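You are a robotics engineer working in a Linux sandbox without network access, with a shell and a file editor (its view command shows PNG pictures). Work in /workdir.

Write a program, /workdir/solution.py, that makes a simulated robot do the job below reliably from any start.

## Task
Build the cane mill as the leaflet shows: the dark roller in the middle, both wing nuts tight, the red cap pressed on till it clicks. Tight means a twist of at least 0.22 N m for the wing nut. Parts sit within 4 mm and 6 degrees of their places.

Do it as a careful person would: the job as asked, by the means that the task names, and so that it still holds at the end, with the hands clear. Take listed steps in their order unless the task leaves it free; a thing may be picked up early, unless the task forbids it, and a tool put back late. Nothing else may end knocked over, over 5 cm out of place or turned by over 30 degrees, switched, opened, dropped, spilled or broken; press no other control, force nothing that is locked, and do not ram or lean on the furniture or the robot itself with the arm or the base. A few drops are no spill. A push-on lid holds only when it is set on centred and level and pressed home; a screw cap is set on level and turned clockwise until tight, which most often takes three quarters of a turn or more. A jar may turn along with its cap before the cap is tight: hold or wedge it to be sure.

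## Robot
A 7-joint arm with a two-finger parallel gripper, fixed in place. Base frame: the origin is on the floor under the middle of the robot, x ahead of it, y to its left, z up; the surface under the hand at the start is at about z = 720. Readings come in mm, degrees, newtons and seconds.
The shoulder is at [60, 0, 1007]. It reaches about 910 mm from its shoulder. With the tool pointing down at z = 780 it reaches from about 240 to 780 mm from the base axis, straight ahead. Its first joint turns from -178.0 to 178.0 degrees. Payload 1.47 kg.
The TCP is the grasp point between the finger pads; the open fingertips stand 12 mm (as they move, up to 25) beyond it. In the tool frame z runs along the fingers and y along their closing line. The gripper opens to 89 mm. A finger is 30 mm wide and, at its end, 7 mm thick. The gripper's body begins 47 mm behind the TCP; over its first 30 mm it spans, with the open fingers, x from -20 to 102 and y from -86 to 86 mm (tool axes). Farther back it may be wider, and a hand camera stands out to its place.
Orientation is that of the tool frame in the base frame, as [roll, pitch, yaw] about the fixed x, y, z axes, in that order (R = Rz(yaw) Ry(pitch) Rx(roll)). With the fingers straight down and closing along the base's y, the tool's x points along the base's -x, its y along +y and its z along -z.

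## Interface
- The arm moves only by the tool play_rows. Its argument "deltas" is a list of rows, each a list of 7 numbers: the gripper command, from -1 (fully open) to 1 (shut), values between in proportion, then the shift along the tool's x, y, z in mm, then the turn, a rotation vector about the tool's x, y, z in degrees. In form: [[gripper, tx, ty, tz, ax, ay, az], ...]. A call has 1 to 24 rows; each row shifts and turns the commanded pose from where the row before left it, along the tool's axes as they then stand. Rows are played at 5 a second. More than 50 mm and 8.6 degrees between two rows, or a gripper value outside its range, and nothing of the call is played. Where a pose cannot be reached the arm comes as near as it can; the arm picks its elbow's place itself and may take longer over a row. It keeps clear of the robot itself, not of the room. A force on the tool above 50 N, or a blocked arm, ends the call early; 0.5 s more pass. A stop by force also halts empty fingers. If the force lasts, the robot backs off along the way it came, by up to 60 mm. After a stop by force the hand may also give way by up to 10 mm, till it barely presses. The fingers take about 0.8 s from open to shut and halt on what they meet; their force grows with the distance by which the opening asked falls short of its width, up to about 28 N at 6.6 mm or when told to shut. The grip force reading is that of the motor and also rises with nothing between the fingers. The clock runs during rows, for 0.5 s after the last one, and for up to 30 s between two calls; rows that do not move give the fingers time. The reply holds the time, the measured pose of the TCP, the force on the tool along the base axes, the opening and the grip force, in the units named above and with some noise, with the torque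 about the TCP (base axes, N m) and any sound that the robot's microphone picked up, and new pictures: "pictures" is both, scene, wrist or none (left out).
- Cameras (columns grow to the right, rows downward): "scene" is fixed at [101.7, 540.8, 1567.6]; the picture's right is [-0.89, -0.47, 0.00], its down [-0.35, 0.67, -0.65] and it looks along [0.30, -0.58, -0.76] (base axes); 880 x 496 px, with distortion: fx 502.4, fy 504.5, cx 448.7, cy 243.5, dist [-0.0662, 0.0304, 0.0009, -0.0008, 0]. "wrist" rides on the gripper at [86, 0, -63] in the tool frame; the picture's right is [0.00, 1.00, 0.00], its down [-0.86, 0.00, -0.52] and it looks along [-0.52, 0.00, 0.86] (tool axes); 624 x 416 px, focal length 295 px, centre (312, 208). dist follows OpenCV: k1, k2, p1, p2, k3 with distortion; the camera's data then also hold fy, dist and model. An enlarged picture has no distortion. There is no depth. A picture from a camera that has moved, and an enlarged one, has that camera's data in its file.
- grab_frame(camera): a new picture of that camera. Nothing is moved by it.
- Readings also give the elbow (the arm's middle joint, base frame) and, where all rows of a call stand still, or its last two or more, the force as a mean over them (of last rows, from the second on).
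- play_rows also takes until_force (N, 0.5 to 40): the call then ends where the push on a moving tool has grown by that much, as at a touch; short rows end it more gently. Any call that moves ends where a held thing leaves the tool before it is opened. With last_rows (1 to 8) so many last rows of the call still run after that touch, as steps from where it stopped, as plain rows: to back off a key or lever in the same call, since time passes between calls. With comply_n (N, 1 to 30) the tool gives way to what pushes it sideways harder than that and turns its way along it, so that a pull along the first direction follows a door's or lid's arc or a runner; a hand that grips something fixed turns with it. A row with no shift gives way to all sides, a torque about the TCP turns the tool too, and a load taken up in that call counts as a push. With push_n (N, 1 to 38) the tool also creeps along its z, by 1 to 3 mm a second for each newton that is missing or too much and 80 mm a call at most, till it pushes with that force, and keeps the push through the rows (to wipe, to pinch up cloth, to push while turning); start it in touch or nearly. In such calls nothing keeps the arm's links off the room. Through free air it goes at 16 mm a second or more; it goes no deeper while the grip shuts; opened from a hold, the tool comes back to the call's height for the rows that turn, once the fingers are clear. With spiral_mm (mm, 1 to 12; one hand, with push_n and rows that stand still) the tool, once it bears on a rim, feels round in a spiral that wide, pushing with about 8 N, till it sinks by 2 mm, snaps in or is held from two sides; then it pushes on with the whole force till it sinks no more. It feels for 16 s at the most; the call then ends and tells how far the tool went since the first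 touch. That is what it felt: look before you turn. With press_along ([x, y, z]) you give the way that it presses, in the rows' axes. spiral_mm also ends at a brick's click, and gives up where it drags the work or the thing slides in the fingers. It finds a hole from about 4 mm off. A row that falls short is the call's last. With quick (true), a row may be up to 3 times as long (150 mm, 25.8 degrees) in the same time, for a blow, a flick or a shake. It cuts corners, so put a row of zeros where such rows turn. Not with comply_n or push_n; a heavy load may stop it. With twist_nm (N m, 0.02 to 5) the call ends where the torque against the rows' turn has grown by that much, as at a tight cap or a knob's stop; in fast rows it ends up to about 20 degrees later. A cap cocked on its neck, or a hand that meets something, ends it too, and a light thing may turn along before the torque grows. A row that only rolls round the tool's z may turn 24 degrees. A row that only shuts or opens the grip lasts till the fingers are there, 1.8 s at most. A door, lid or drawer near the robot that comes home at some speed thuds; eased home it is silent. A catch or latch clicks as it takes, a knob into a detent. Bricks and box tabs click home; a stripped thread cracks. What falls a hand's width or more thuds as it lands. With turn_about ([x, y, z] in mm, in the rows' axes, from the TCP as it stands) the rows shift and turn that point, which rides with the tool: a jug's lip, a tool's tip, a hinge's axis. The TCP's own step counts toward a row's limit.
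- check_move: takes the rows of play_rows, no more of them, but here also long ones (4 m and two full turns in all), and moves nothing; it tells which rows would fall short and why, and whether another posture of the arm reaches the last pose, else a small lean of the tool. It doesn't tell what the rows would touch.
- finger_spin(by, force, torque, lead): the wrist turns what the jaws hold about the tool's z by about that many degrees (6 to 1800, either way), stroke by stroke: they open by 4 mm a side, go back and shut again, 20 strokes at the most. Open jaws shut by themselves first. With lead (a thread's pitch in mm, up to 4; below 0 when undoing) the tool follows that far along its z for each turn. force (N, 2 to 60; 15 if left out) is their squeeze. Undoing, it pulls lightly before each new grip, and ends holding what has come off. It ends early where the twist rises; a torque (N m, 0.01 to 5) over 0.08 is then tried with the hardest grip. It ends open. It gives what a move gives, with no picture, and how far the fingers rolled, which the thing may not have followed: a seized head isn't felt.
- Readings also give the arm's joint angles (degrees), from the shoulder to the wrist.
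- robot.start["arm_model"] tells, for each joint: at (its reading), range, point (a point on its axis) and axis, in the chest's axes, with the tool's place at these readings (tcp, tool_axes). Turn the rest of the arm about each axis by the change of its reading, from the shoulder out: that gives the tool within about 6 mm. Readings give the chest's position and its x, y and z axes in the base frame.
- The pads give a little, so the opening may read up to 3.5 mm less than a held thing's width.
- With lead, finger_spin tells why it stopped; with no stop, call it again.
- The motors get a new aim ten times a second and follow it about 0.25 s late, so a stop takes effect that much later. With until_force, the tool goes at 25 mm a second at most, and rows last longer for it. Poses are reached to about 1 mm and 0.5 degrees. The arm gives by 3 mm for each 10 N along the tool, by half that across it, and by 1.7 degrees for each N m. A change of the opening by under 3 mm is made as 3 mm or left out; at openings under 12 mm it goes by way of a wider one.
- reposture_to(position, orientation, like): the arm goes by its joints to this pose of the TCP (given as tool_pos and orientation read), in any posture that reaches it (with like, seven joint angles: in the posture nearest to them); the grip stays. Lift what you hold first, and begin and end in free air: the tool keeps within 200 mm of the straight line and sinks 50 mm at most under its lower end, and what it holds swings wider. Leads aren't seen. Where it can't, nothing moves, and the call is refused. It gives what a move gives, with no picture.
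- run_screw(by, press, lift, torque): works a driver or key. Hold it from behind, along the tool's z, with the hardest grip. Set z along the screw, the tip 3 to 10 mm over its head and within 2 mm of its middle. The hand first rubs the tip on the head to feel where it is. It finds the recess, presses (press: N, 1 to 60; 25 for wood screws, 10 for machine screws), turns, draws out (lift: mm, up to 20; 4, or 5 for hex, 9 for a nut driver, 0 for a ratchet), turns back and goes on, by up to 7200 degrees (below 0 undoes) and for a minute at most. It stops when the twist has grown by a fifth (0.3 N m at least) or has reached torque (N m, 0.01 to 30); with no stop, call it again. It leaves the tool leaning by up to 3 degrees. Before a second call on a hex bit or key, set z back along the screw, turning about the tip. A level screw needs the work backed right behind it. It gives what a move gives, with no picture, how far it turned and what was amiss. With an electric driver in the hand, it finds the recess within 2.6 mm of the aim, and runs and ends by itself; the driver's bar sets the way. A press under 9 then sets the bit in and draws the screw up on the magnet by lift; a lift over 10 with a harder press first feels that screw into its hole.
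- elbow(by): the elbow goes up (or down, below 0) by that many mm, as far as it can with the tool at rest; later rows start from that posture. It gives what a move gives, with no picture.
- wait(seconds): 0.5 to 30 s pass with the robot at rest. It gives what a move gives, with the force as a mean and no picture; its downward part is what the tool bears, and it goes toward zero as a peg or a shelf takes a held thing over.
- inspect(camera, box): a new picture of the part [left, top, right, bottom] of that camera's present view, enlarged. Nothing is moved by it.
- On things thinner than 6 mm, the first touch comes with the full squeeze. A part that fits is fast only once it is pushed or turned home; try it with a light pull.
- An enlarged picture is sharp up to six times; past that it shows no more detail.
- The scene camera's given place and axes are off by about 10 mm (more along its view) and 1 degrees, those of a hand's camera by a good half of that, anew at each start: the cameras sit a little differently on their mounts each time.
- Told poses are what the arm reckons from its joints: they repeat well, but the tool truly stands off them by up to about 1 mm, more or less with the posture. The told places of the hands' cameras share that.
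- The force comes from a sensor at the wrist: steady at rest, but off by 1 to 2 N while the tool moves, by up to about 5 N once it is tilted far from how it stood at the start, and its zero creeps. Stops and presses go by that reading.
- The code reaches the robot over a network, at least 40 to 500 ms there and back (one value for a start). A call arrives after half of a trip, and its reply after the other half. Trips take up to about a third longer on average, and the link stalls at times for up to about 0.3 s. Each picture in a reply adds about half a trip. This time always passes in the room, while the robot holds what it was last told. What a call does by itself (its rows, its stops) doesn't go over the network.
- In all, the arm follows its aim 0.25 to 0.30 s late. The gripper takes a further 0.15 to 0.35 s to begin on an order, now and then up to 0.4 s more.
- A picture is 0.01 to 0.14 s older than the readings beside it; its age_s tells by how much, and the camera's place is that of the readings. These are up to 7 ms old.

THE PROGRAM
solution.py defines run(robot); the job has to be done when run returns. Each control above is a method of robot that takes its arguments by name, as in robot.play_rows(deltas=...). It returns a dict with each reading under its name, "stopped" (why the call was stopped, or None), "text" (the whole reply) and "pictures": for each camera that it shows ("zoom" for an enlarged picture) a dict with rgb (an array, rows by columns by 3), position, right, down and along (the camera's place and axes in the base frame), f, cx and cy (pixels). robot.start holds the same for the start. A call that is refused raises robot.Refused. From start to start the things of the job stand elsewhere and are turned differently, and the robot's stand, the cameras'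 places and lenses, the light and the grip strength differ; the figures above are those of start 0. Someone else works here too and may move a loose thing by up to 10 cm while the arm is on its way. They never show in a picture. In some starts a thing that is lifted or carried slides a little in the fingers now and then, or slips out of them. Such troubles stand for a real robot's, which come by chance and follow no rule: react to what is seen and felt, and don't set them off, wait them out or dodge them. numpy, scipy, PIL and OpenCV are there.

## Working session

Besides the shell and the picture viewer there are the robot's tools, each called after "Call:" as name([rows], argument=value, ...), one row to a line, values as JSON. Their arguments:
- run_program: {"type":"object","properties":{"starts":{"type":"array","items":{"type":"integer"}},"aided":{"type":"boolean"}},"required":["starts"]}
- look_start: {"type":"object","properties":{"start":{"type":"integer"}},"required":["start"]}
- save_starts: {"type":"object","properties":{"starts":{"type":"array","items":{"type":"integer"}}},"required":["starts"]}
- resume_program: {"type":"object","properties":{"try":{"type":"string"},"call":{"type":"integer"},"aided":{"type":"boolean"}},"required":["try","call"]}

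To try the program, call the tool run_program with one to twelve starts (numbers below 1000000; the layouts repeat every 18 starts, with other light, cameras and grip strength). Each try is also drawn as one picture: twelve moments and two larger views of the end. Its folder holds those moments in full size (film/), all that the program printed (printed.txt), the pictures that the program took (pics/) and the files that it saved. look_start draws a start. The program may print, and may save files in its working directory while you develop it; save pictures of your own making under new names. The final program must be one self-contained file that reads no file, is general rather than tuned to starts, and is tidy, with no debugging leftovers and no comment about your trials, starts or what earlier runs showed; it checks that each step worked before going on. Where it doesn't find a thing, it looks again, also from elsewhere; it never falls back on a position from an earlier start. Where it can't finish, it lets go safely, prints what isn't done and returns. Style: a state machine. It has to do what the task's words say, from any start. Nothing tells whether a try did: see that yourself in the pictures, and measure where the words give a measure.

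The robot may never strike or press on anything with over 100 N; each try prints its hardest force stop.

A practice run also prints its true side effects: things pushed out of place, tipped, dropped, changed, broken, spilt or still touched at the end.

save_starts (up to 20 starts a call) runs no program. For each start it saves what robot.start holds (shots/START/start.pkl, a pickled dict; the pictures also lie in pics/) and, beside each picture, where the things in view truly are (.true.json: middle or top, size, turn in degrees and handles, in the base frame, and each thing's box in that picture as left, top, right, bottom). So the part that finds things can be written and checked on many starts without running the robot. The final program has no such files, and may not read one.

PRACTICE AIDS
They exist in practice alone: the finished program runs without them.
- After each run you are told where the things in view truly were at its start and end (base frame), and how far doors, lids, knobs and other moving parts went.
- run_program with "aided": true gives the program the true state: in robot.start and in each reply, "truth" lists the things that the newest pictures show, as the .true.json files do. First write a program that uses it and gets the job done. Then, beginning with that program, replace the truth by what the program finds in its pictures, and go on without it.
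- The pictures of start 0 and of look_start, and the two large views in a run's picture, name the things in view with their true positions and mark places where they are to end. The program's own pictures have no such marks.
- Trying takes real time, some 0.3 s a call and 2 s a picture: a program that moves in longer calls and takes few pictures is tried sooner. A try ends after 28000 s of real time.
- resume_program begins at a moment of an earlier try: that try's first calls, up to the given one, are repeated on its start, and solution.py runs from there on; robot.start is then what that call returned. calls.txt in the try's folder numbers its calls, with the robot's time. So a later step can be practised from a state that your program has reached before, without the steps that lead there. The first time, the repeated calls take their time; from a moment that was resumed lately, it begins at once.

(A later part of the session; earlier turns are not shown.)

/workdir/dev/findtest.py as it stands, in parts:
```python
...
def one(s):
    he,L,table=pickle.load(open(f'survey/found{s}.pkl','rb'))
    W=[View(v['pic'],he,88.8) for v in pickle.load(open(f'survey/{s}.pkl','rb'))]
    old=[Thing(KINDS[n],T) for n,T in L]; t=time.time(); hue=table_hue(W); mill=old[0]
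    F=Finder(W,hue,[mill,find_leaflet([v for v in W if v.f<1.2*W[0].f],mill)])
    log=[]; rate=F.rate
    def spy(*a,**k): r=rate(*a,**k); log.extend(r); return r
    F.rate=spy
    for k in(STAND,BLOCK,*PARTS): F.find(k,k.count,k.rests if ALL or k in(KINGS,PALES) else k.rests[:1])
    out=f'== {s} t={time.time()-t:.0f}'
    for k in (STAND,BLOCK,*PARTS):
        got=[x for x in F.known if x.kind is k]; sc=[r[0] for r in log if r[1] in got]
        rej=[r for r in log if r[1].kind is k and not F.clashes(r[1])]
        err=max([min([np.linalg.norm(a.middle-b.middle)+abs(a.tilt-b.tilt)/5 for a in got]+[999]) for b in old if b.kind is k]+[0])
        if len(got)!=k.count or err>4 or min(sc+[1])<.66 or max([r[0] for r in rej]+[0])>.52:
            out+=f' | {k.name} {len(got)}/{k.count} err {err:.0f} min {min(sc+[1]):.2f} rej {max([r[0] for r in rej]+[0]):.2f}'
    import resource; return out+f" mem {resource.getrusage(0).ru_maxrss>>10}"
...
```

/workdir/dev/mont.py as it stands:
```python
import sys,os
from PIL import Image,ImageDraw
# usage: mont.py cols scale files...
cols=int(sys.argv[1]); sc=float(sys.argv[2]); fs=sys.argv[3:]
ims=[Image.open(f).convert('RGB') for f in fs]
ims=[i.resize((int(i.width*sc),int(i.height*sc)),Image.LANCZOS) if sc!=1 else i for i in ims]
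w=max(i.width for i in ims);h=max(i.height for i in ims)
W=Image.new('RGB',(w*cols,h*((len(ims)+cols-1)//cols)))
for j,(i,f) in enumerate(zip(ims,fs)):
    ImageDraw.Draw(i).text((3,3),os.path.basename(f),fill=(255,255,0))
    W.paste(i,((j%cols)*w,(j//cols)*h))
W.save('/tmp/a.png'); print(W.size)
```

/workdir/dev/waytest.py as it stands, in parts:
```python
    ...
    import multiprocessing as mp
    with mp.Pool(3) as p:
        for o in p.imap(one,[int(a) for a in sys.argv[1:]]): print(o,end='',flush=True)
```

```bash
cd /workdir/dev; cat src/30_vision.py src/40_arm.py
```

```text
# --------------------------------------------------------------------------------------
# Pictures, and the fitting of shapes to their edges
# --------------------------------------------------------------------------------------

EDGE_STEP = 0.025       # slope of the tones per pixel that counts as half an edge
BLURS = (1, 2, 3, 4, 5, 6, 8, 10, 13, 17, 22)


def sample(image, uv):
    """Bilinear samples of an image at pixel places uv (..., 2)."""
    flat = uv.reshape(-1, 2).astype(np.float32)
    padded = np.resize(flat, (-(-len(flat) // 512) * 512, 2)).reshape(-1, 512, 2)
    values = cv2.remap(image, padded, None, cv2.INTER_LINEAR, borderMode=cv2.BORDER_REPLICATE)
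    return values.reshape(padded.shape[0] * 512, -1)[:len(flat)].reshape(*uv.shape[:-1], -1)


class View:
    """A picture of the hand's camera, with the pose of the tool that took it."""

    def __init__(self, picture, hand_eye, opening):
        self.rgb = np.asarray(picture["rgb"])
        self.f = picture["f"]
        self.centre = np.array([picture["cx"], picture["cy"]]) - 0.5
        axes = np.c_[picture["right"], picture["down"], picture["along"]]
        told = pose(picture["position"], Rotation.from_matrix(axes).as_matrix())
        self.tool = told @ inverse(NOMINAL_HAND_EYE)
        self.hand_eye, self.opening = hand_eye, opening

    @property
    def tones(self):
        """Lightness and two hues, on a scale of ratios."""
        r, g, b = cv2.split(np.log(cv2.GaussianBlur(self.rgb.astype(np.float32), (0, 0), 0.9) + 14.0))
        return cv2.merge([(r + g + b) / 3, 1.5 * (r - g), 1.2 * (g - b)])

    @property
    def camera(self):
        return self.tool @ self.hand_eye

    def pixels(self, in_camera):
        return self.centre + self.f * in_camera[..., :2] / np.maximum(in_camera[..., 2:], 1.0)

    def project(self, points):
        return self.pixels(apply(inverse(self.camera), points))

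    def contains(self, uv, border=3):
        height, width = self.rgb.shape[:2]
        return np.all((uv > border) & (uv < (width - border, height - border)), axis=-1)

    def scale(self, point):
        """Pixels per mm at a point."""
        return self.f / max(apply(inverse(self.camera), point)[2], 30.0)

    def silhouette(self, shape, T, paint=None):
        """The pixels that a shape covers, or those of its solids that have this paint."""
        mask = np.zeros(self.rgb.shape[:2], np.uint8)
        for solid in shape.solids:
            if paint in (None, solid.paint):
                uv = np.clip(self.project(apply(T, solid.corners)), -20000, 20000)
                cv2.fillConvexPoly(mask, cv2.convexHull(np.round(uv).astype(np.int32)), 1)
        return mask

    def hidden(self, points, others):
        """Which points the fingers or the other things, as (shape, pose) pairs, hide."""
        hidden = np.zeros(len(points), bool)
        for shape, T in [(finger_shape(self.opening, 1.0), self.tool), *others]:
            back = inverse(T)
            hidden |= shape.hides(apply(back, points), apply(back, self.camera[:3, 3]))
        return hidden

    def outline(self, shape, T, others=(), most=500):
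        """Points and directions (in the shape's frame) of its edges that this view shows."""
        edges = shape.edges[shape.seen_edges(apply(inverse(T), self.camera[:3, 3]))]
        edges = edges[self.contains(self.project(apply(T, edges[:, :3])))]
        edges = edges[np.linspace(0, len(edges) - 1, min(most, len(edges))).astype(int)]
        edges = edges[~self.hidden(apply(T, edges[:, :3]), others)]
        return edges[:, :3], edges[:, 3:6]

    def shows(self, shape, T, others=()):
        """The share of a shape that is in the picture and not hidden by something else."""
        points = apply(T, shape.samples[::max(1, len(shape.samples) // 40)])
        return float(np.mean(self.contains(self.project(points)) & ~self.hidden(points, others)))

    def normals(self, in_camera, directions):
        along = self.pixels(in_camera + 0.1 * directions) - self.pixels(in_camera)
        return unit(along)[..., ::-1] * (1, -1)

    def ridges(self, blur):
        """For eight directions, how much each pixel looks like an edge across it (0 to 255)."""
        gx, gy = (cv2.Sobel(self.tones, -1, *d, scale=1 / 8) for d in ((1, 0), (0, 1)))
        xx, xy, yy = (gx * gx).sum(2), (gx * gy).sum(2), (gy * gy).sum(2)
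        power = np.hypot(xx - yy, 2 * xy)
        strength, direction = power / (power + EDGE_STEP ** 2), np.arctan2(2 * xy, xx - yy)
        grow = cv2.getStructuringElement(cv2.MORPH_ELLIPSE, (blur | 1, blur | 1))
        layers = [np.uint8(255 * strength * np.maximum(np.cos(direction - k * np.pi / 4), 0) ** 2)
                  for k in range(8)]
        return np.array([cv2.GaussianBlur(cv2.dilate(m, grow), (0, 0), blur / 2) for m in layers])

    def edge_scores(self, points, directions, poses, blur):
        """For each pose, how well the outline lies on edges of the picture (0 to 1).

        Edges that only slide along themselves from pose to pose tell nothing, and count for little.
        """
        T = (inverse(self.camera) @ poses).astype(np.float32)
        R = T[:, :3, :3].transpose(0, 2, 1)
        at = points.astype(np.float32) @ R + T[:, None, :3, 3]
        uv, n = self.pixels(at), self.normals(at, directions.astype(np.float32) @ R)
        layer = np.round(np.arctan2(n[..., 1], n[..., 0]) * 8 / np.pi).astype(int) % 8
        inside = self.contains(uv, 1)
        u, v = np.moveaxis(np.round(uv * inside[..., None]).astype(int), -1, 0)
        telling = np.minimum(np.sum((uv - uv.mean(0)) * n, -1).std(0) / blur, 1) + 0.05
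        ridges = self.ridges(min(BLURS, key=lambda b: abs(b - blur)))
        return np.where(inside, ridges[layer, v, u] / 255, 0.2) @ telling / telling.sum()

    def nearest_edges(self, uv, n, reach):
        """Along each normal: the offset of the likeliest edge, and its strength (0 to 1)."""
        steps = np.arange(-int(2 * reach + 3), int(2 * reach + 3) + 1)
        line = uv[:, None] + n[:, None] * steps[:, None]
        side = (n[:, ::-1] * (1.5, -1.5))[:, None]
        tones = sum(sample(self.tones, line + k * side) for k in (-1, 0, 1)) / 3
        slope = np.linalg.norm(tones[:, 2:] - tones[:, :-2], axis=2) / 2
        before, here, after = slope[:, :-2], slope[:, 1:-1], slope[:, 2:]
        peak = (here >= before) & (here > after)
        offset = steps[2:-2] + 0.5 * (before - after) / np.minimum(before - 2 * here + after, -1e-6)
        strength = peak * here ** 2 / (here ** 2 + EDGE_STEP ** 2)
        best = np.argmax(strength * here ** 0.25 * np.exp(-0.5 * (offset / reach) ** 2), axis=1)
        pick = np.arange(len(uv)), best
        return np.where(peak[pick], offset[pick], 0.0), strength[pick]


def settle_on_edges(sightings, spread, reach):
    """Find the unknowns that lay outlines on the pictures' edges.

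    A sighting is (view, points, directions, place), where place(unknowns) gives the pose of
    the outline in the camera. The unknowns are expected within spread of zero, and the
    outlines within reach (mm) of their edges. Returns the unknowns and, for each sighting,
    the share of its outline that lies on an edge.
    """
    spread = np.asarray(spread, float)
    unknowns, nudges = np.zeros(len(spread)), np.eye(len(spread)) * 0.01
    for now in np.r_[np.geomspace(max(reach, 0.3), 0.3, 6), 0.3, 0.3]:
        H, g, support = np.diag(spread ** -2), -unknowns / spread ** 2, []
        for view, points, directions, place in sightings:
            if len(points) < 5:
                support.append(0.0)
                continue
            T = place(unknowns)
            at = apply(T, points)
            uv, n = view.pixels(at), view.normals(at, directions @ T[:3, :3].T)
            scale = view.f / np.median(at[:, 2])
            width = max(now * scale, 1.2)
            offset, strength = view.nearest_edges(uv, n, width)
            J = np.array([np.sum((view.pixels(apply(place(unknowns + d), points)) - uv) * n, 1)
                          for d in nudges]).T / 0.01
            weight = strength / (1 + (offset / width) ** 2) ** 2
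            weight *= min(1.0, 150 / len(points)) / width ** 2
            H, g = H + J.T @ (J * weight[:, None]), g + J.T @ (weight * offset)
            support.append(float(np.mean(strength * (np.abs(offset) < 1.5 * width))))
        unknowns = unknowns + np.linalg.solve(H, g)
    return unknowns, support


def nudged(T, axes, about, six):
    """T shifted (mm) and turned (degrees) along the given axes, about a point."""
    return shifted(turned(T, axes @ six[3:], about), axes @ six[:3])


def fit_pose(views, shape, T, spread, others=(), reach=1.5, axes=np.eye(3), about=None):
    """Refine a pose; spread holds how far it may shift and turn along the axes."""
    free = np.flatnonzero(spread)
    about = apply(T, shape.middle) if about is None else about
    spreads = np.asarray(spread, float)[free]

    def moved(unknowns):
        return nudged(T, axes, about, np.eye(6)[:, free] @ unknowns)

    sightings = [(v, *v.outline(shape, T, others), lambda u, back=inverse(v.camera): back @ moved(u))
                 for v in views]
    unknowns, support = settle_on_edges(sightings, spreads, reach)
    counts = [len(s[1]) for s in sightings]
    return moved(unknowns), float(np.dot(support, counts) / max(sum(counts), 1))


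def best_of(views, shape, T, poses, step, others=(), doubts=0.0):
    """Of poses near T that are a step (mm) apart: the best edge score less its doubt, and that pose."""
    total, count = np.zeros(len(poses)), 0
    for view in views:
        points, directions = view.outline(shape, T, others, most=200)
        if len(points) > 10:
            blur = step * view.scale(apply(T, shape.middle))
            total += len(points) * view.edge_scores(points, directions, np.asarray(poses), blur)
            count += len(points)
    scores = total / max(count, 1) - doubts
    return (scores.max(), poses[scores.argmax()]) if count else (0.0, T)


def search_pose(views, shape, T, span, step, turns=(0.0,), others=(), axis=UP):
    """The best pose on a level grid round T, turned about an axis by one of some angles."""
    ticks = np.arange(-np.ceil(span / step), np.ceil(span / step) + 1) * step
    shifts = np.array([(x, y, 0) for x in ticks for y in ticks if np.hypot(x, y) <= span + step])
    found = []
    for angle in turns:
        start = turned(T, axis * angle, apply(T, shape.middle))
        poses = np.repeat(start[None], len(shifts), 0)
        poses[:, :3, 3] += shifts
        found.append(best_of(views, shape, start, poses, step, others))
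    return max(found, key=lambda f: f[0])[1]


# --------------------------------------------------------------------------------------
# The arm
# --------------------------------------------------------------------------------------

SHOULDER = np.array([60.0, 0.0, 1007.0])
FULL_OPENING = 88.8
TOOL_DOWN = np.diag([-1.0, 1.0, -1.0])
OUT_OF_REACH = "out of reach"


def polar_pose(azimuth, radius, z, lean_out, lean_left, spin):
    """A tool pose about the shoulder. With no spin the camera is on the outer side."""
    around = turn(UP * azimuth)
    R = around @ turn((lean_left, -lean_out, 0)) @ turn(UP * (180 - spin)) @ TOOL_DOWN
    return pose(around @ (radius, 0, z) + SHOULDER * (1, 1, 0), R)


def polar_of(T):
    out = T[:3, 3] - SHOULDER
    R = turn(UP * -heading(out)) @ T[:3, :3]
    lean = unit(np.cross(-UP, R[:, 2])) * angle_between(-UP, R[:, 2])
    spin = wrap(-heading(turn(-lean) @ R[:, 0]))
    return np.array([heading(out), np.hypot(*out[:2]), T[2, 3], -lean[1], lean[0], spin])


def between(a, b, step=40.0, turn_step=8.0):
    """Poses on the straight way from a (left out) to b."""
    shift, rotvec = b[:3, 3] - a[:3, 3], turn_of(b[:3, :3] @ a[:3, :3].T)
    count = int(np.ceil(max(np.linalg.norm(shift) / step, np.linalg.norm(rotvec) / turn_step, 1)))
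    return [pose(a[:3, 3] + t * shift, turn(t * rotvec) @ a[:3, :3])
            for t in np.arange(1, count + 1) / count]


def round_about(a, b, step=30.0, turn_step=7.0):
    """Poses from a (left out) round the shoulder to b, never across the wrist's end stop."""
    ends = polar_of(a), polar_of(b)
    fine = [polar_pose(*p) for p in np.linspace(*ends, 9)]
    need = max(max(np.linalg.norm(q[:3, 3] - p[:3, 3]) / step,
                   np.linalg.norm(turn_of(p[:3, :3].T @ q[:3, :3])) / turn_step)
               for p, q in zip(fine, fine[1:]))
    return [polar_pose(*p) for p in np.linspace(*ends, int(8 * need) + 2)[1:]]


class Kinematics:
    """Joint angles for tool poses, with the elbow kept up."""

    def __init__(self, start):
        model, chest = start["arm_model"], start["chest position"]
        self.at, self.axes = np.array(model["at"]), unit(model["axis"])
        self.points = np.add(model["point"], chest)
        self.tool = pose(np.add(model["tcp"], chest), np.array(model["tool_axes"]).T)
        self.low, self.high = (np.array(model["range"]) + (2, -2)).T
        self.low[[1, 3]] = -53, 25      # not leaning far back, nor stretched

    def forward(self, q):
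        """Tool poses, and the joints' points and axes, for rows of joint angles."""
        T, points, axes = np.tile(np.eye(4), (len(q), 1, 1)), [], []
        for point, axis, angles in zip(self.points, self.axes, (q - self.at).T):
            points.append(T[:, :3, :3] @ point + T[:, :3, 3])
            axes.append(T[:, :3, :3] @ axis)
            joint = np.tile(np.eye(4), (len(q), 1, 1))
            joint[:, :3, :3] = turn(angles[:, None] * axis)
            joint[:, :3, 3] = point - joint[:, :3, :3] @ point
            T = T @ joint
        return T @ self.tool, np.stack(points, 1), np.stack(axes, 1)

    def solve(self, poses, near=None, margin=1.0):
        """Joint angles, the joints' points, and whether each pose is reached, off the joints' ends."""
        poses = np.asarray(poses)
        if near is None:
            near = [(p[0], 20, 0, 100, 0, 60 - p[3], p[5]) for p in map(polar_of, poses)]
        q = np.broadcast_to(near, (len(poses), 7))
        ease = np.array([1, 1, 0.15, 1, 1, 1, 1])
        for _ in range(25):
            q = np.clip(q, self.low + 8 * margin, self.high - 8 * margin * (np.arange(7) != 3))
            T, points, axes = self.forward(q)
            error = np.c_[(poses[:, :3, 3] - T[:, :3, 3]) / 300,
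                          np.radians(turn_of(poses[:, :3, :3] @ T[:, :3, :3].transpose(0, 2, 1)))]
            if np.abs(error).max() < 1e-3:
                break
            J = np.concatenate([np.cross(axes, T[:, None, :3, 3] - points) / 300, axes], axis=2)
            J = J * ease[:, None]
            gain = np.linalg.solve(J.transpose(0, 2, 1) @ J + 1e-3 * np.eye(6), error[..., None])
            step = np.degrees(J @ gain)[..., 0] * ease
            q = q + step / np.maximum(1, np.abs(step).max(1, keepdims=True) / 20)
        return q, points, np.abs(error).max(1) < 4e-3


class Arm:
    """The robot's controls, in terms of tool poses."""

    def __init__(self, robot):
        self.robot, self.reply = robot, robot.start
        self.kinematics = Kinematics(robot.start)
        self.hand_eye = NOMINAL_HAND_EYE
        self.aim, self.jaws = self.tool, FULL_OPENING       # the pose and the opening asked
        self.clicked = False

    @property
    def tool(self):
        R = Rotation.from_euler("xyz", self.reply["orientation"], degrees=True).as_matrix()
        return pose(self.reply["tool_pos"], R)

    @property
    def opening(self):
        return self.reply["width"]

    @property
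    def force(self):
        return np.array(self.reply["contact_force"])

    @property
    def twist(self):
        """The torque against a clockwise turn about the upright."""
        return self.reply["wrist_torque"][2]

    @property
    def joints(self):
        return np.array(self.reply["joint angles"])

    def call(self, control, **arguments):
        try:
            self.reply = getattr(self.robot, control)(**arguments)
        except self.robot.Refused as refusal:
            raise Trouble(f"{control} was refused: {refusal}") from None
        heard = self.reply["text"].partition("heard:")[2].partition("\n")[0]
        self.clicked |= "click" in heard or "snap" in heard
        return self.reply["stopped"] or (OUT_OF_REACH if OUT_OF_REACH in self.reply["text"] else None)

    def step_to(self, goal):
        """The row that takes the aim to a pose. The robot counts in tenths of a mm; so does the aim."""
        step = inverse(self.aim) @ goal
        shift, rotvec = np.round(step[:3, 3], 1), np.round(turn_of(step[:3, :3]), 2)
        self.aim = self.aim @ pose(shift, turn(rotvec))
        return [*shift.tolist(), *rotvec.tolist()]

    def follow(self, poses, rest=0, **options):
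        """Move through poses and rest for some rows; returns why it was stopped, if it was."""
        goals, grip = [*poses, *[None] * rest], 1 - 2 * self.jaws / FULL_OPENING
        for first in range(0, len(goals), 24):
            path, rows = [self.aim], []
            for goal in goals[first:first + 24]:
                rows.append([grip, *([0.0] * 6 if goal is None else self.step_to(goal))])
                path.append(self.aim)
            self.aim = path[0]
            stopped = self.call("play_rows", deltas=rows, **options)
            self.aim = path[-1]
            if stopped and "row's line" in stopped:
                fine = [T for a, b in zip(path, path[1:]) for T in between(a, b, 0.5, 0.5)]
                self.aim = min(fine, key=lambda T: sum(self.miss(T)))
            elif stopped or "push_n" in options:
                self.aim = self.tool
            elif np.linalg.norm(self.force) < 2 and self.miss(self.aim)[0] > 3:
                self.aim = self.tool        # the robot had given way by itself
            if stopped:
                return stopped
        return None

    def move(self, goal, step=40.0, rest=0, **options):
        return self.follow(between(self.aim, goal, step), rest, **options)

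    def miss(self, goal):
        """How far (mm, degrees) the tool is from a pose."""
        return (float(np.linalg.norm(goal[:3, 3] - self.tool[:3, 3])),
                float(np.linalg.norm(turn_of(goal[:3, :3].T @ self.tool[:3, :3]))))

    def set_jaws(self, opening):
        self.jaws = float(np.clip(opening, 0.0, FULL_OPENING))
        self.follow([], rest=3)

    def reposture(self, goal, joints=None, splits=2):
        """Go by the joints to a pose high above the table, with the elbow up."""
        joints = self.kinematics.solve([goal])[0][0] if joints is None else joints
        angles = Rotation.from_matrix(goal[:3, :3]).as_euler("xyz", degrees=True)
        try:
            stopped = self.call("reposture_to", position=goal[:3, 3].tolist(), orientation=angles.tolist(),
                                like=joints.tolist())
        except Trouble:
            if not splits:
                return self.follow(round_about(self.aim, goal), rest=1)
            halfway = (self.joints + joints) / 2        # the tool would sink too far there: lift it
            via = self.kinematics.forward(halfway[None])[0][0]
            via[2, 3] = max(via[2, 3], min(self.aim[2, 3], goal[2, 3]))
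            return (self.reposture(via, self.kinematics.solve([via], halfway)[0][0], splits - 1)
                    or self.reposture(goal, joints, splits - 1))
        self.aim = self.tool if stopped else goal
        return stopped

    def look(self, window=None):
        """A view from the hand's camera, enlarged to a window of its picture if one is given."""
        if window is None:
            picture = self.robot.grab_frame(camera="wrist")["pictures"]["wrist"]
        else:
            box_ = [int(round(v)) for v in window]
            picture = self.robot.inspect(camera="wrist", box=box_)["pictures"]["zoom"]
        return View(picture, self.hand_eye, self.opening)

    def look_at(self, points, margin=12.0):
        """A view enlarged to some points, with a margin (mm) round them."""
        lens = self.robot.start["pictures"]["wrist"]
        size = np.array(lens["rgb"].shape[1::-1])
        seen = apply(inverse(self.tool @ self.hand_eye), points)
        scale = lens["f"] / np.maximum(seen[:, 2:], 30.0)
        uv = (lens["cx"], lens["cy"]) + seen[:, :2] * scale
        low, high = (uv - margin * scale).min(0).clip(0, size), (uv + margin * scale).max(0).clip(0, size)
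        span = size * np.clip(((high - low) / size).max(), 1 / 5, 1)
        corner = np.clip((low + high - span) / 2, 0, size - span)
        return self.look([*corner, *(corner + span)])
```

```bash
cd /workdir/dev; cat src/35_finding.py; ls survey | head -50
```

```text
# --------------------------------------------------------------------------------------
# Finding things: colours suggest places, edges confirm them
# --------------------------------------------------------------------------------------

# Ranges of lightness, warmth and greenness, measured from those of the table.
PAINTS = {
    "table": ((-0.9, 0.4), (-0.09, 0.13), (-0.045, 0.06)),
    "red": ((-1.7, 0.3), (0.55, 2.5), (-2.5, -0.55)),
    "plate": ((-1.5, -0.2), (0.28, 0.8), (-0.55, -0.1)),
    "yellow": ((-1.4, 0.3), (0.1, 0.5), (0.48, 2.5)),
    "brass": ((-1.3, 0.4), (0.1, 0.5), (0.11, 0.5)),
    "wood": ((-0.68, 0.3), (0.14, 0.42), (-0.1, 0.11)),
    "dark": ((-1.5, -0.5), (0.04, 0.32), (-0.17, 0.05)),
    "black": ((-2.5, -0.5), (-0.22, 0.04), (-0.2, 0.0)),
    "steel": ((-0.85, 0.8), (-0.17, 0.2), (-0.3, -0.05)),
    "paper": ((-0.9, 0.6), (-0.15, 0.15), (-0.3, -0.045)),
}
ALIKE = {"wood": ("dark", "brass"), "yellow": ("brass", "wood"), "brass": ("wood", "dark"),
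         "black": ("steel",), "steel": ("black",), "plate": ("dark",), "paper": tuple(PAINTS)}
SOFTNESS = (0.06, 0.015, 0.012)
CELL = 4.0
MAP_X, MAP_Y = np.arange(140.0, 920.0, CELL), np.arange(-760.0, 760.0, CELL)
SEARCH_RADIUS = 130.0


def bits(*paints):
    return np.uint16(sum(1 << k for k, paint in enumerate(PAINTS) if paint in paints))


def colours(view):
    light, warmth, green_over_blue = cv2.split(view.tones)
    return cv2.merge([light, warmth, green_over_blue - warmth])


def warp_to_map(view, image, z):
    """A picture as it falls on the map's cells at the level z."""
    cells = np.array([[CELL, 0, MAP_X[0]], [0, CELL, MAP_Y[0]], [0, 0, z], [0, 0, 1]])
    lens = np.array([[view.f, 0, view.centre[0]], [0, view.f, view.centre[1]], [0, 0, 1]])
    return cv2.warpPerspective(image, lens @ (inverse(view.camera) @ cells)[:3],
                               (len(MAP_X), len(MAP_Y)), flags=cv2.INTER_LINEAR | cv2.WARP_INVERSE_MAP)


def cells_near(point, radius):
    return np.hypot(*np.meshgrid(MAP_X - point[0], MAP_Y - point[1])) < radius


def cells_in(outline):
    corners = np.round((outline[:, :2] - (MAP_X[0], MAP_Y[0])) / CELL).astype(np.int32)
    return cv2.fillConvexPoly(np.zeros((len(MAP_Y), len(MAP_X)), np.uint8), corners, 1) > 0


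def table_hue(views):
    """The commonest hue in the middle of the workplace."""
    x, y = np.meshgrid(MAP_X, MAP_Y)
    middle = (np.abs(x - 480) < 170) & (np.abs(y) < 400)
    tones = np.vstack([warp_to_map(v, colours(v), TABLE)[middle] for v in views])
    return np.median(tones[tones[:, 0] > np.median(tones[tones[:, 0] > 3, 0]), 1:], axis=0)


def best_views(views, shape, T, others=(), most=4, least=0.0):
    """The views that show most of a shape, the sharper ones first."""
    shown = np.array([v.shows(shape, T, others) for v in views])
    usable = np.flatnonzero(shown > max(0.6 * shown.max(), least))
    ranks = [-shown[i] - 0.05 * views[i].scale(T[:3, 3]) for i in usable]
    return [views[i] for i in usable[np.argsort(ranks)][:most]]


class Finder:
    """Looks for things in a set of views; what it knows already is left out of the search."""

    def __init__(self, views, hue, known=(), table=None, mistaken=()):
        self.views, self.known, self.maps = views, [], {}
        self.mistaken = mistaken        # earlier finds that a closer look did not bear out
        self.paints = [self._paints(v, hue) for v in views]
        self.explained = [v.silhouette(finger_shape(v.opening, 4.0), v.tool) * bits(*PAINTS) for v in views]
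        self.doubtful = []      # things that were nearly found
        self.table = self._table_outline() if table is None else table
        self.on_table = ndimage.binary_erosion(cells_in(self.table), iterations=4)
        for thing in known:
            self.explain(thing)

    @staticmethod
    def _paints(view, hue):
        """For each paint, how well each pixel fits it (0 to 255), judged by the table round it."""
        coarse = colours(view)[4::8, 4::8]
        bare = np.all(np.abs(coarse[..., 1:] - hue) < (0.09, 0.035), axis=2)
        bare &= coarse[..., 0] > coarse[..., 0].mean() - 0.3
        usual = np.array([np.median(coarse[bare, 0] if bare.any() else coarse[..., 0]), *hue], np.float32)
        near = cv2.GaussianBlur(np.float32(np.dstack([coarse - usual, bare]) * bare[..., None]),
                                (0, 0), view.f / 90)
        ground = cv2.resize(usual + near[..., :3] / (near[..., 3:] + 0.1), view.rgb.shape[1::-1])
        tones, shares = cv2.split(colours(view) - ground), {}
        for paint, ranges in PAINTS.items():
            inside = np.minimum.reduce([np.minimum(tone - low, high - tone) / soft
                                        for tone, (low, high), soft in zip(tones, ranges, SOFTNESS)])
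            shares[paint] = np.uint8(255 * np.clip(0.5 + inside / 4, 0, 1))
        return shares

    def _table_outline(self):
        bare = cv2.morphologyEx(np.uint8(self.level("table", TABLE) > 0.5), cv2.MORPH_OPEN, np.ones((5, 5)))
        labels, count = ndimage.label(bare)
        if not count:
            raise Trouble("the table was not seen")
        cells = np.argwhere(labels == np.argmax(np.bincount(labels.ravel())[1:]) + 1)[:, ::-1]
        return cv2.boxPoints(cv2.minAreaRect(np.float32(cells))) * CELL + (MAP_X[0], MAP_Y[0])

    def explain(self, thing):
        """Leave a thing's own paints, and those that may be taken for them, out of the search."""
        self.known.append(thing)
        if thing.kind is SHEET:
            self.on_table &= ~cells_in(apply(thing.pose, np.c_[rect(20, 400, -235, 235), np.zeros(4)]))
        for view, explained in zip(self.views, self.explained):
            for own in {s.paint for s in thing.kind.shape.solids}:
                covered = cv2.dilate(view.silhouette(*thing.body, own), np.ones((5, 5), np.uint8))
                explained |= covered * bits(own, *ALIKE.get(own, ()))
        self.maps.clear()

    def level(self, paint, z, blobs=False):
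        """For each cell at the level z, the share of the views in which it has this paint.

        With blobs, whatever is wider than a part is left out.
        """
        if (paint, z) not in self.maps:
            free = (np.uint8(explained & bits(paint) == 0) for explained in self.explained)
            total = sum(warp_to_map(v, cv2.merge([p[paint] * f, 255 * f]), z) / np.float32(255)
                        for v, p, f in zip(self.views, self.paints, free))
            self.maps[paint, z] = total[..., 0] / (total[..., 1] + 0.15)
        share = self.maps[paint, z]
        return cv2.morphologyEx(share, cv2.MORPH_TOPHAT, np.ones((17, 17))) if blobs else share

    def colour_scores(self, kind, R, yaws):
        """How well level cuts through a resting thing match the colours, by yaw and cell."""
        shape = kind.shape
        T, reach = resting(shape, R), int(shape.radius / CELL) + 4
        ticks = np.arange(-reach, reach + 1) * CELL
        grid = np.stack(np.meshgrid(ticks, ticks), -1).reshape(-1, 2)
        scores, weight = np.zeros((len(yaws), len(MAP_Y), len(MAP_X)), np.float32), 0
        for z in [z for z in TABLE + np.array([3, 10, 20, 36, 55, 75]) if z < heights((shape, T))[1]]:
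            points = apply(inverse(T), np.c_[grid, np.full(len(grid), z)])
            away = shape.distance(points).reshape(len(ticks), -1)
            rim = (away > 3) & (away < 10)
            for paint in {s.paint for s in shape.solids}:
                cut = Shape([s for s in shape.solids if s.paint == paint]).distance(points, holes=True)
                cut = cut.reshape(away.shape) < 0.5
                if cut.any():
                    kernel = np.float32(cut - 0.6 * rim * cut.sum() / rim.sum())
                    share = self.level(paint, z, blobs=kind in (NUTS, STRAINERS))
                    for score, yaw in zip(scores, yaws):
                        spin = cv2.getRotationMatrix2D((reach, reach), -yaw, 1)
                        score += cv2.filter2D(share, -1, cv2.warpAffine(kernel, spin, kernel.shape))
                    weight += cut.sum()
        return scores / weight

    def guesses(self, kind, rests, region, most):
        """Likely poses on the table, as (colour score, pose), in groups that share a place."""
        options = []
        for R in rests:
            period = kind.period if abs(R[2, 2]) > 0.99 else 360
            yaws = np.arange(0, period if period > 90 else 1, max(7.5, 600 / kind.shape.radius))
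            if kind is MILL:        # its spout faces the robot
                yaws = np.arange(-40.0, 41.0, 4.0)
            scores = self.colour_scores(kind, R, yaws) * region
            options.append((R, scores.max(0), yaws[scores.argmax(0)]))
        best, groups = np.max([o[1] for o in options], axis=0), []
        while len(groups) < most and best.max() > 0.1:
            peak = np.unravel_index(best.argmax(), best.shape)
            near = cells_near((MAP_X[peak[1]], MAP_Y[peak[0]]), max(24.0, 0.5 * kind.shape.radius))
            group = []
            for R, scores, yaws in options:
                row, column = cell = np.unravel_index((scores * near).argmax(), best.shape)
                if scores[cell] > 0.65 * best[peak]:
                    T = resting(kind.shape, turn(UP * yaws[cell]) @ R, MAP_X[column], MAP_Y[row])
                    group.append((float(scores[cell]), T))
                scores[near] = 0
            groups.append(group)
            best[near] = 0
        return groups

    def blobs(self, kind, region, most):
        """The middles of the clearest blobs of a kind's paint, at any height."""
        levels = TABLE + np.arange(3.0, 200.0, 6.0)
        volume = np.array([self.level(kind.paint, z, blobs=True) ** 2 for z in levels])
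        volume = ndimage.gaussian_filter(volume, 1.5, mode="nearest") * region
        found = []
        while len(found) < most and volume.max() > 0.06:
            level, row, column = np.unravel_index(volume.argmax(), volume.shape)
            point = np.array([MAP_X[column], MAP_Y[row], levels[level]])
            free = min([point[2] - TABLE] + [t.kind.shape.nearest(apply(inverse(t.pose), [point]), 99)
                                             for t in self.known])
            if -3 < free < kind.shape.radius:
                found.append(point)
                volume[:, cells_near(point, 40)] = 0
            volume[max(level - 4, 0):level + 5, cells_near(point, 24)] = 0
        return found

    def fitness(self, kind, views, poses, blur):
        """For poses turned any way: how well a sketch of the thing lies on edges, round its paint."""
        directions, sketches = kind.shape.sketches
        inner, total = Shape([s for s in kind.shape.solids if s.paint == kind.paint]).filling[:30], 0
        R, origins = poses[:, :3, :3], poses[:, :3, 3]
        for view in views:
            eyes = np.einsum("nji,nj->ni", R, view.camera[:3, 3] - origins) - kind.shape.middle
            sketch = sketches[directions.query(unit(eyes))[1]]
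            total += view.edge_scores(sketch[..., :3], sketch[..., 3:], poses, blur * view.scale(origins[0]))
            uv = view.project(inner @ R.transpose(0, 2, 1) + origins[:, None])
            total += sample(self.paints[self.views.index(view)][kind.paint], uv).mean((1, 2)) / 500
        return total

    def anyhow(self, kind, point):
        """Likely poses for a thing near a point, which may lie on or lean against something else."""
        shape, dice = kind.shape, np.random.default_rng(0)
        views = best_views(self.views, shape, pose(point - shape.middle), [t.body for t in self.known], 3)
        if len(views) < 2:
            return []
        R = Rotation.random(2000, random_state=dice).as_matrix()
        middles = point + dice.normal(size=(len(R), 3)) * shape.radius / 4
        for blur, keep in ((5, 2000), (5, 1000), (4, 500), (4, 300), (3, 200), (3, 120), (2, 80), (2, 50), (2, 16)):
            step = dice.normal(size=(len(R), 8 + 3000 // len(R), 6)) * blur * 0.7
            step[:, 0] = 0
            poses = np.tile(np.eye(4), (*step.shape[:2], 1, 1))
            swing = turn(step[..., 3:].reshape(-1, 3) * 60 / shape.radius).reshape(*step.shape[:2], 3, 3)
            poses[..., :3, :3] = swing @ R[:, None]
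            poses[..., :3, 3] = middles[:, None] + step[..., :3] - poses[..., :3, :3] @ shape.middle
            scores = self.fitness(kind, views, poses.reshape(-1, 4, 4), blur).reshape(step.shape[:2])
            best = poses[np.arange(len(R)), scores.argmax(1)][np.argsort(-scores.max(1))[:keep]]
            R, middles = best[:, :3, :3], best[:, :3, :3] @ shape.middle + best[:, :3, 3]
        return [(1.0, turned(T, T[:3, 0] * 180, middle) if kind.reversible and T[2, 2] < 0 else T)
                for T, middle in zip(best, middles)]

    def confirm(self, kind, T, views, on_table):
        """Lay a guess on the edges. Returns the pose and the share of its outline that is there."""
        shape, others = kind.shape, [t.body for t in self.known]
        support = 0.0
        if on_table:
            if abs(T[2, 2]) > 0.99 and kind.period in (0, 90):
                yaws = np.arange(0, max(kind.period, 1), 7.5)
            else:
                yaws = np.linspace(-1, 1, 7) * max(4.0, 500 / shape.radius)
            span = max(10.0, shape.radius / 10)
            T = search_pose(views, shape, T, span, span / 5, yaws, others)
            T, support = fit_pose(views, shape, T, (3, 3, 0, 0, 0, 4), others, reach=span / 5)
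        if kind.grips:      # a loose part may lean on something
            free, free_support = fit_pose(views, shape, T, (3, 3, 4, 5, 5, 4), others, reach=3.5)
            if free_support > support + 0.05 and self.borne((shape, free)):
                return Thing(kind, free).settled() if kind is STRAINERS else free, free_support - 0.03
        return T, support

    def borne(self, body):
        """Whether a body rests on the table or on something known."""
        low = heights(body)[0] - TABLE
        return abs(low) < 3 or low > 0 and any(gap(body, t.body, 3) < 3 for t in self.known)

    def clashes(self, thing):
        """Whether a thing would lie in one that is known."""
        points = apply(thing.pose, thing.kind.shape.filling)
        return any(np.mean(t.kind.shape.distance(apply(inverse(t.pose), points), holes=True) < -1) > 0.06
                   or t.kind is thing.kind and np.linalg.norm(t.middle - thing.middle) < 18
                   for t in self.known)

    def rate(self, kind, group, on_table=True):
        """Score the guesses for one place; the one that accounts for more edges counts for more."""
        others = [t.body for t in self.known]
        views = best_views(self.views, kind.shape, group[0][1], others) if group else []
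        if not views:
            return []
        fits = [self.confirm(kind, T, views, on_table) for _, T in group]
        edges = np.array([1 + sum(len(v.outline(kind.shape, T, others, 5000)[0]) for v in views) for T, _ in fits])
        return [(0.45 + (support - 0.45) * share + min(colour - 0.3, 0)
                 + 0.03 * (abs(T[2, 2] - kind.rests[0][2, 2]) < 0.05), Thing(kind, T))
                for (colour, _), (T, support), share in zip(group, fits, edges / edges.max())]

    def slots(self, kind):
        """The places that the rack and the holder offer, where the colour maps show little."""
        offers = {(BLOCK, STRAINERS): [(0, 0, 4.6)]}
        offers[STAND, KINGS] = offers[STAND, PALES] = [(0, y, 6.5) for y in RACK_HOLES]
        return [t.pose @ pose(at) for t in self.known for at in offers.get((t.kind, kind), ())]

    def paint_share(self, kind, T):
        """How much of a thing's main solid shows its paint; bare steel mirrors what is round it."""
        masks = [v.silhouette(Shape(kind.shape.solids[:1]), T) > 0 for v in self.views]
        shown = np.concatenate([p[kind.paint][m] for p, m in zip(self.paints, masks)])
        return 1.0 if kind.paint == "steel" else float(shown.sum() / 255 / max(len(shown), 1))

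    def find(self, kind, count, rests, near=None, seats=(), least=0.2):
        """Up to so many things of a kind, which are known from then on.

        Near a given point, things are also looked for that do not lie on the table.
        Seats are poses off the table that are likely for other reasons.
        """
        region = self.on_table if near is None else self.on_table & cells_near(near, SEARCH_RADIUS)
        seats = [[(self.paint_share(kind, T), T)] for T in [*seats, *self.slots(kind)]
                 if (region & cells_near(T[:2, 3], 20)).any()]
        groups, ranked, sure = seats + self.guesses(kind, rests, region, count + 9), [], 0
        for group in sorted(groups, key=lambda g: -max(colour for colour, _ in g)):
            if sure < count:
                bonus = 0.1 * any(group is seat for seat in seats)
                rated = [(score + bonus, thing) for score, thing in self.rate(kind, group)]
                ranked += [r for r in rated if not self.clashes(r[1])]
                sure += any(r[0] > 0.77 and r in ranked for r in rated)
        if sure < count and near is not None and kind.grips:
            for point in self.blobs(kind, region, 2):
                ranked += self.rate(kind, self.anyhow(kind, point), on_table=False)
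        ranked = [(score - 0.08 * sum(t.kind is kind and np.linalg.norm(t.middle - thing.middle) < 10
                                      for t in self.mistaken), thing) for score, thing in ranked]
        found, ranked = [], sorted(ranked, key=lambda r: -r[0])
        for score, thing in ranked:
            if len(found) < count and score > least and not self.clashes(thing):
                found.append(thing)
                self.explain(thing)
        if 0 < len(found) < count:      # what has been found may have outshone the rest
            found += self.find(kind, count - len(found), rests, near, least=least)
        if not found:
            self.doubtful += [t for score, t in ranked if score > 0.45]
        return found


def find_leaflet(views, mill):
    """The leaflet leans on its stand somewhere behind the mill."""
    T = search_pose(views, LEAFLET, mill.pose @ pose((170, 0, 0)), 140, 8, (-12, -8, -4, 0, 4, 8, 12))
    T = search_pose(views, LEAFLET, T, 16, 3, (-3, -2, -1, 0, 1, 2, 3))
    return Thing(SHEET, fit_pose(views, LEAFLET, T, (4, 4, 0, 0, 0, 2), reach=4)[0])


def by_slits(views, T, others):
    """The pose of a strainer that may have tumbled: only its slits tell which edge is its foot."""
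    fits, ticks = [], np.arange(-4.0, 4.1)
    for angle in (0, 90, 180, 270):
        way = turned(T, T[:3, 1] * angle, apply(T, GRILLE.middle))
        way = best_of(views, GRILLE, way, [way @ pose((x, 0, z)) for x in ticks for z in ticks], 0.7, others)[1]
        way, support = fit_pose(views, GRILLE, way, (2, 2, 2, 1, 4, 1), others, 0.8, way[:3, :3])
        upright = angle == 0 and T[2, 2] > 0.95         # then it is seen nearly edge on, and the slits add little
        fits.append((support + 0.05, T) if upright else (support, way))
    return max(fits, key=lambda fit: fit[0])[1]


def calibrate(views, mill):
    """How the camera really sits on the hand and where the mill is, from close views of its base.

    Returns the camera's pose on the hand, the mill's pose and how much of its outline is there.
    """
    spread = np.array([6, 6, 6, 0.7, 0.7, 0.7, 10, 10, 1])

    def poses(unknowns):
        return (nudged(hand_eye, np.eye(3), hand_eye[:3, 3], unknowns[:6]),
                nudged(mill, np.eye(3), mill[:3, 3], np.r_[unknowns[6:8], 0, 0, 0, unknowns[8]]))

    def in_camera(unknowns, view):
        camera, base = poses(unknowns)
        return inverse(view.tool @ camera) @ base

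    def misfit(unknowns):
        errors = [(v.pixels(apply(in_camera(unknowns, v), marks)) - uv).ravel() / v.scale(mill[:3, 3])
                  for v, uv in zip(views, seen)]
        return np.concatenate([*errors, unknowns / spread])

    hand_eye, marks = views[0].hand_eye, np.c_[rect(-30, 30, -70, 70), np.full(4, 40)]
    for span, lifts in ((26, range(-24, 25, 8)), (10, range(-8, 9, 4))):
        seen = []
        for view in views:      # each view for itself first: the told camera may be far off
            view.hand_eye, ray = hand_eye, unit(view.camera[:3, 3] - mill[:3, 3])
            starts = [search_pose([view], BASE, shifted(mill, ray * lift), span, 2, (-2, 0, 2))
                      for lift in lifts]
            T = best_of([view], BASE, mill, starts, 2)[1]
            T, _ = fit_pose([view], BASE, T, (3, 3, 5, 0.5, 0.5, 1), reach=3)
            seen.append(view.project(apply(T, marks)))
        hand_eye, mill = poses(least_squares(misfit, np.zeros(len(spread)), loss="cauchy").x)
    for reach in (2.0, 0.8):
        for view in views:
            view.hand_eye = hand_eye
        sightings = [(v, *v.outline(BASE, mill), functools.partial(in_camera, view=v)) for v in views]
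        unknowns, support = settle_on_edges(sightings, spread, reach)
        hand_eye, mill = poses(unknowns)
    return hand_eye, mill, float(np.mean(support))


0.pkl
1.pkl
10.pkl
11.pkl
12.pkl
13.pkl
14.pkl
15.pkl
16.pkl
17.pkl
2.pkl
3.pkl
4.pkl
5.pkl
6.pkl
7.pkl
8.pkl
9.pkl
found0.pkl
found1.pkl
found10.pkl
found11.pkl
found12.pkl
found13.pkl
found14.pkl
found15.pkl
found16.pkl
found17.pkl
found2.pkl
found3.pkl
found4.pkl
found5.pkl
found6.pkl
found7.pkl
found8.pkl
found9.pkl
```

```bash
cd /workdir/dev; sed -i 's/for k in(STAND,BLOCK,\*PARTS): F.find/for k in LOOSE_KINDS: F.find/; s/for k in (STAND,BLOCK,\*PARTS):/for k in LOOSE_KINDS:/' findtest.py; sed -i 's/mp.Pool(3)/mp.Pool(2)/' waytest.py; (time timeout 560 python findtest.py first 0 3 5 8 11 14) 2>&1 | tail -12
```

```text
== 0 t=39 mem 368
== 3 t=42 | strainer 1/1 err 5 min 0.78 rej 0.00 mem 369
== 5 t=34 mem 479
== 8 t=36 | pale roller 2/2 err 5 min 0.81 rej 0.26 | bush 6/6 err 6 min 0.77 rej 0.00 mem 481
== 11 t=94 | gear 3/3 err 6 min 0.64 rej 0.00 | head beam 1/1 err 0 min 0.62 rej 0.08 | crank 1/1 err 0 min 0.62 rej 0.23 | pillar 2/2 err 291 min 0.64 rej 0.60 | pale roller 2/2 err 0 min 0.53 rej 0.42 | strainer holder 1/1 err 448 min 0.80 rej 0.00 | bush 5/6 err 113 min 0.57 rej 0.00 | strainer 1/1 err 5 min 0.75 rej 0.00 | wing nut 2/2 err 1 min 0.62 rej 0.34 mem 591
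== 14 t=40 mem 592

real	2m48.236s
user	4m42.087s
sys	0m1.842s
```

```bash
cd /workdir/dev; ls ../runs/046_start112/ | grep -E "ov_07[2-9]" ; python mont.py 2 0.9 ../runs/046_start112/ov_0738_gear.jpg ../runs/046_start112/ov_0745_gear.jpg; grep -n -E "^ ?7[2-9][0-9] " ../runs/046_start112/log.txt | cut -c1-200 | head -60
```

```text
ov_0731_wing_nut.jpg
ov_0738_gear.jpg
ov_0745_gear.jpg
ov_0746_x.jpg
ov_0770_gear.jpg
ov_0777_gear.jpg
ov_0783_gear.jpg
ov_0784_x.jpg
ov_0793_gear.jpg
(1122, 374)
833:727 [3229s] CHECK right wing nut
837:731 [3236s] CHOOSE middle gear
839:731 [3237s] LOCATE middle gear
847:738 [3253s] PICK middle gear
852:742 [3267s] SEAT middle gear
878:766 [3894s] CHECK middle gear
882:770 [3901s] CHOOSE left gear
884:770 [3902s] LOCATE left gear
892:777 [3922s] PICK left gear
897:781 [3936s] SEAT left gear
907:789 [3983s] CHECK left gear
911:793 [3990s] CHOOSE right gear
913:793 [3990s] LOCATE right gear
```

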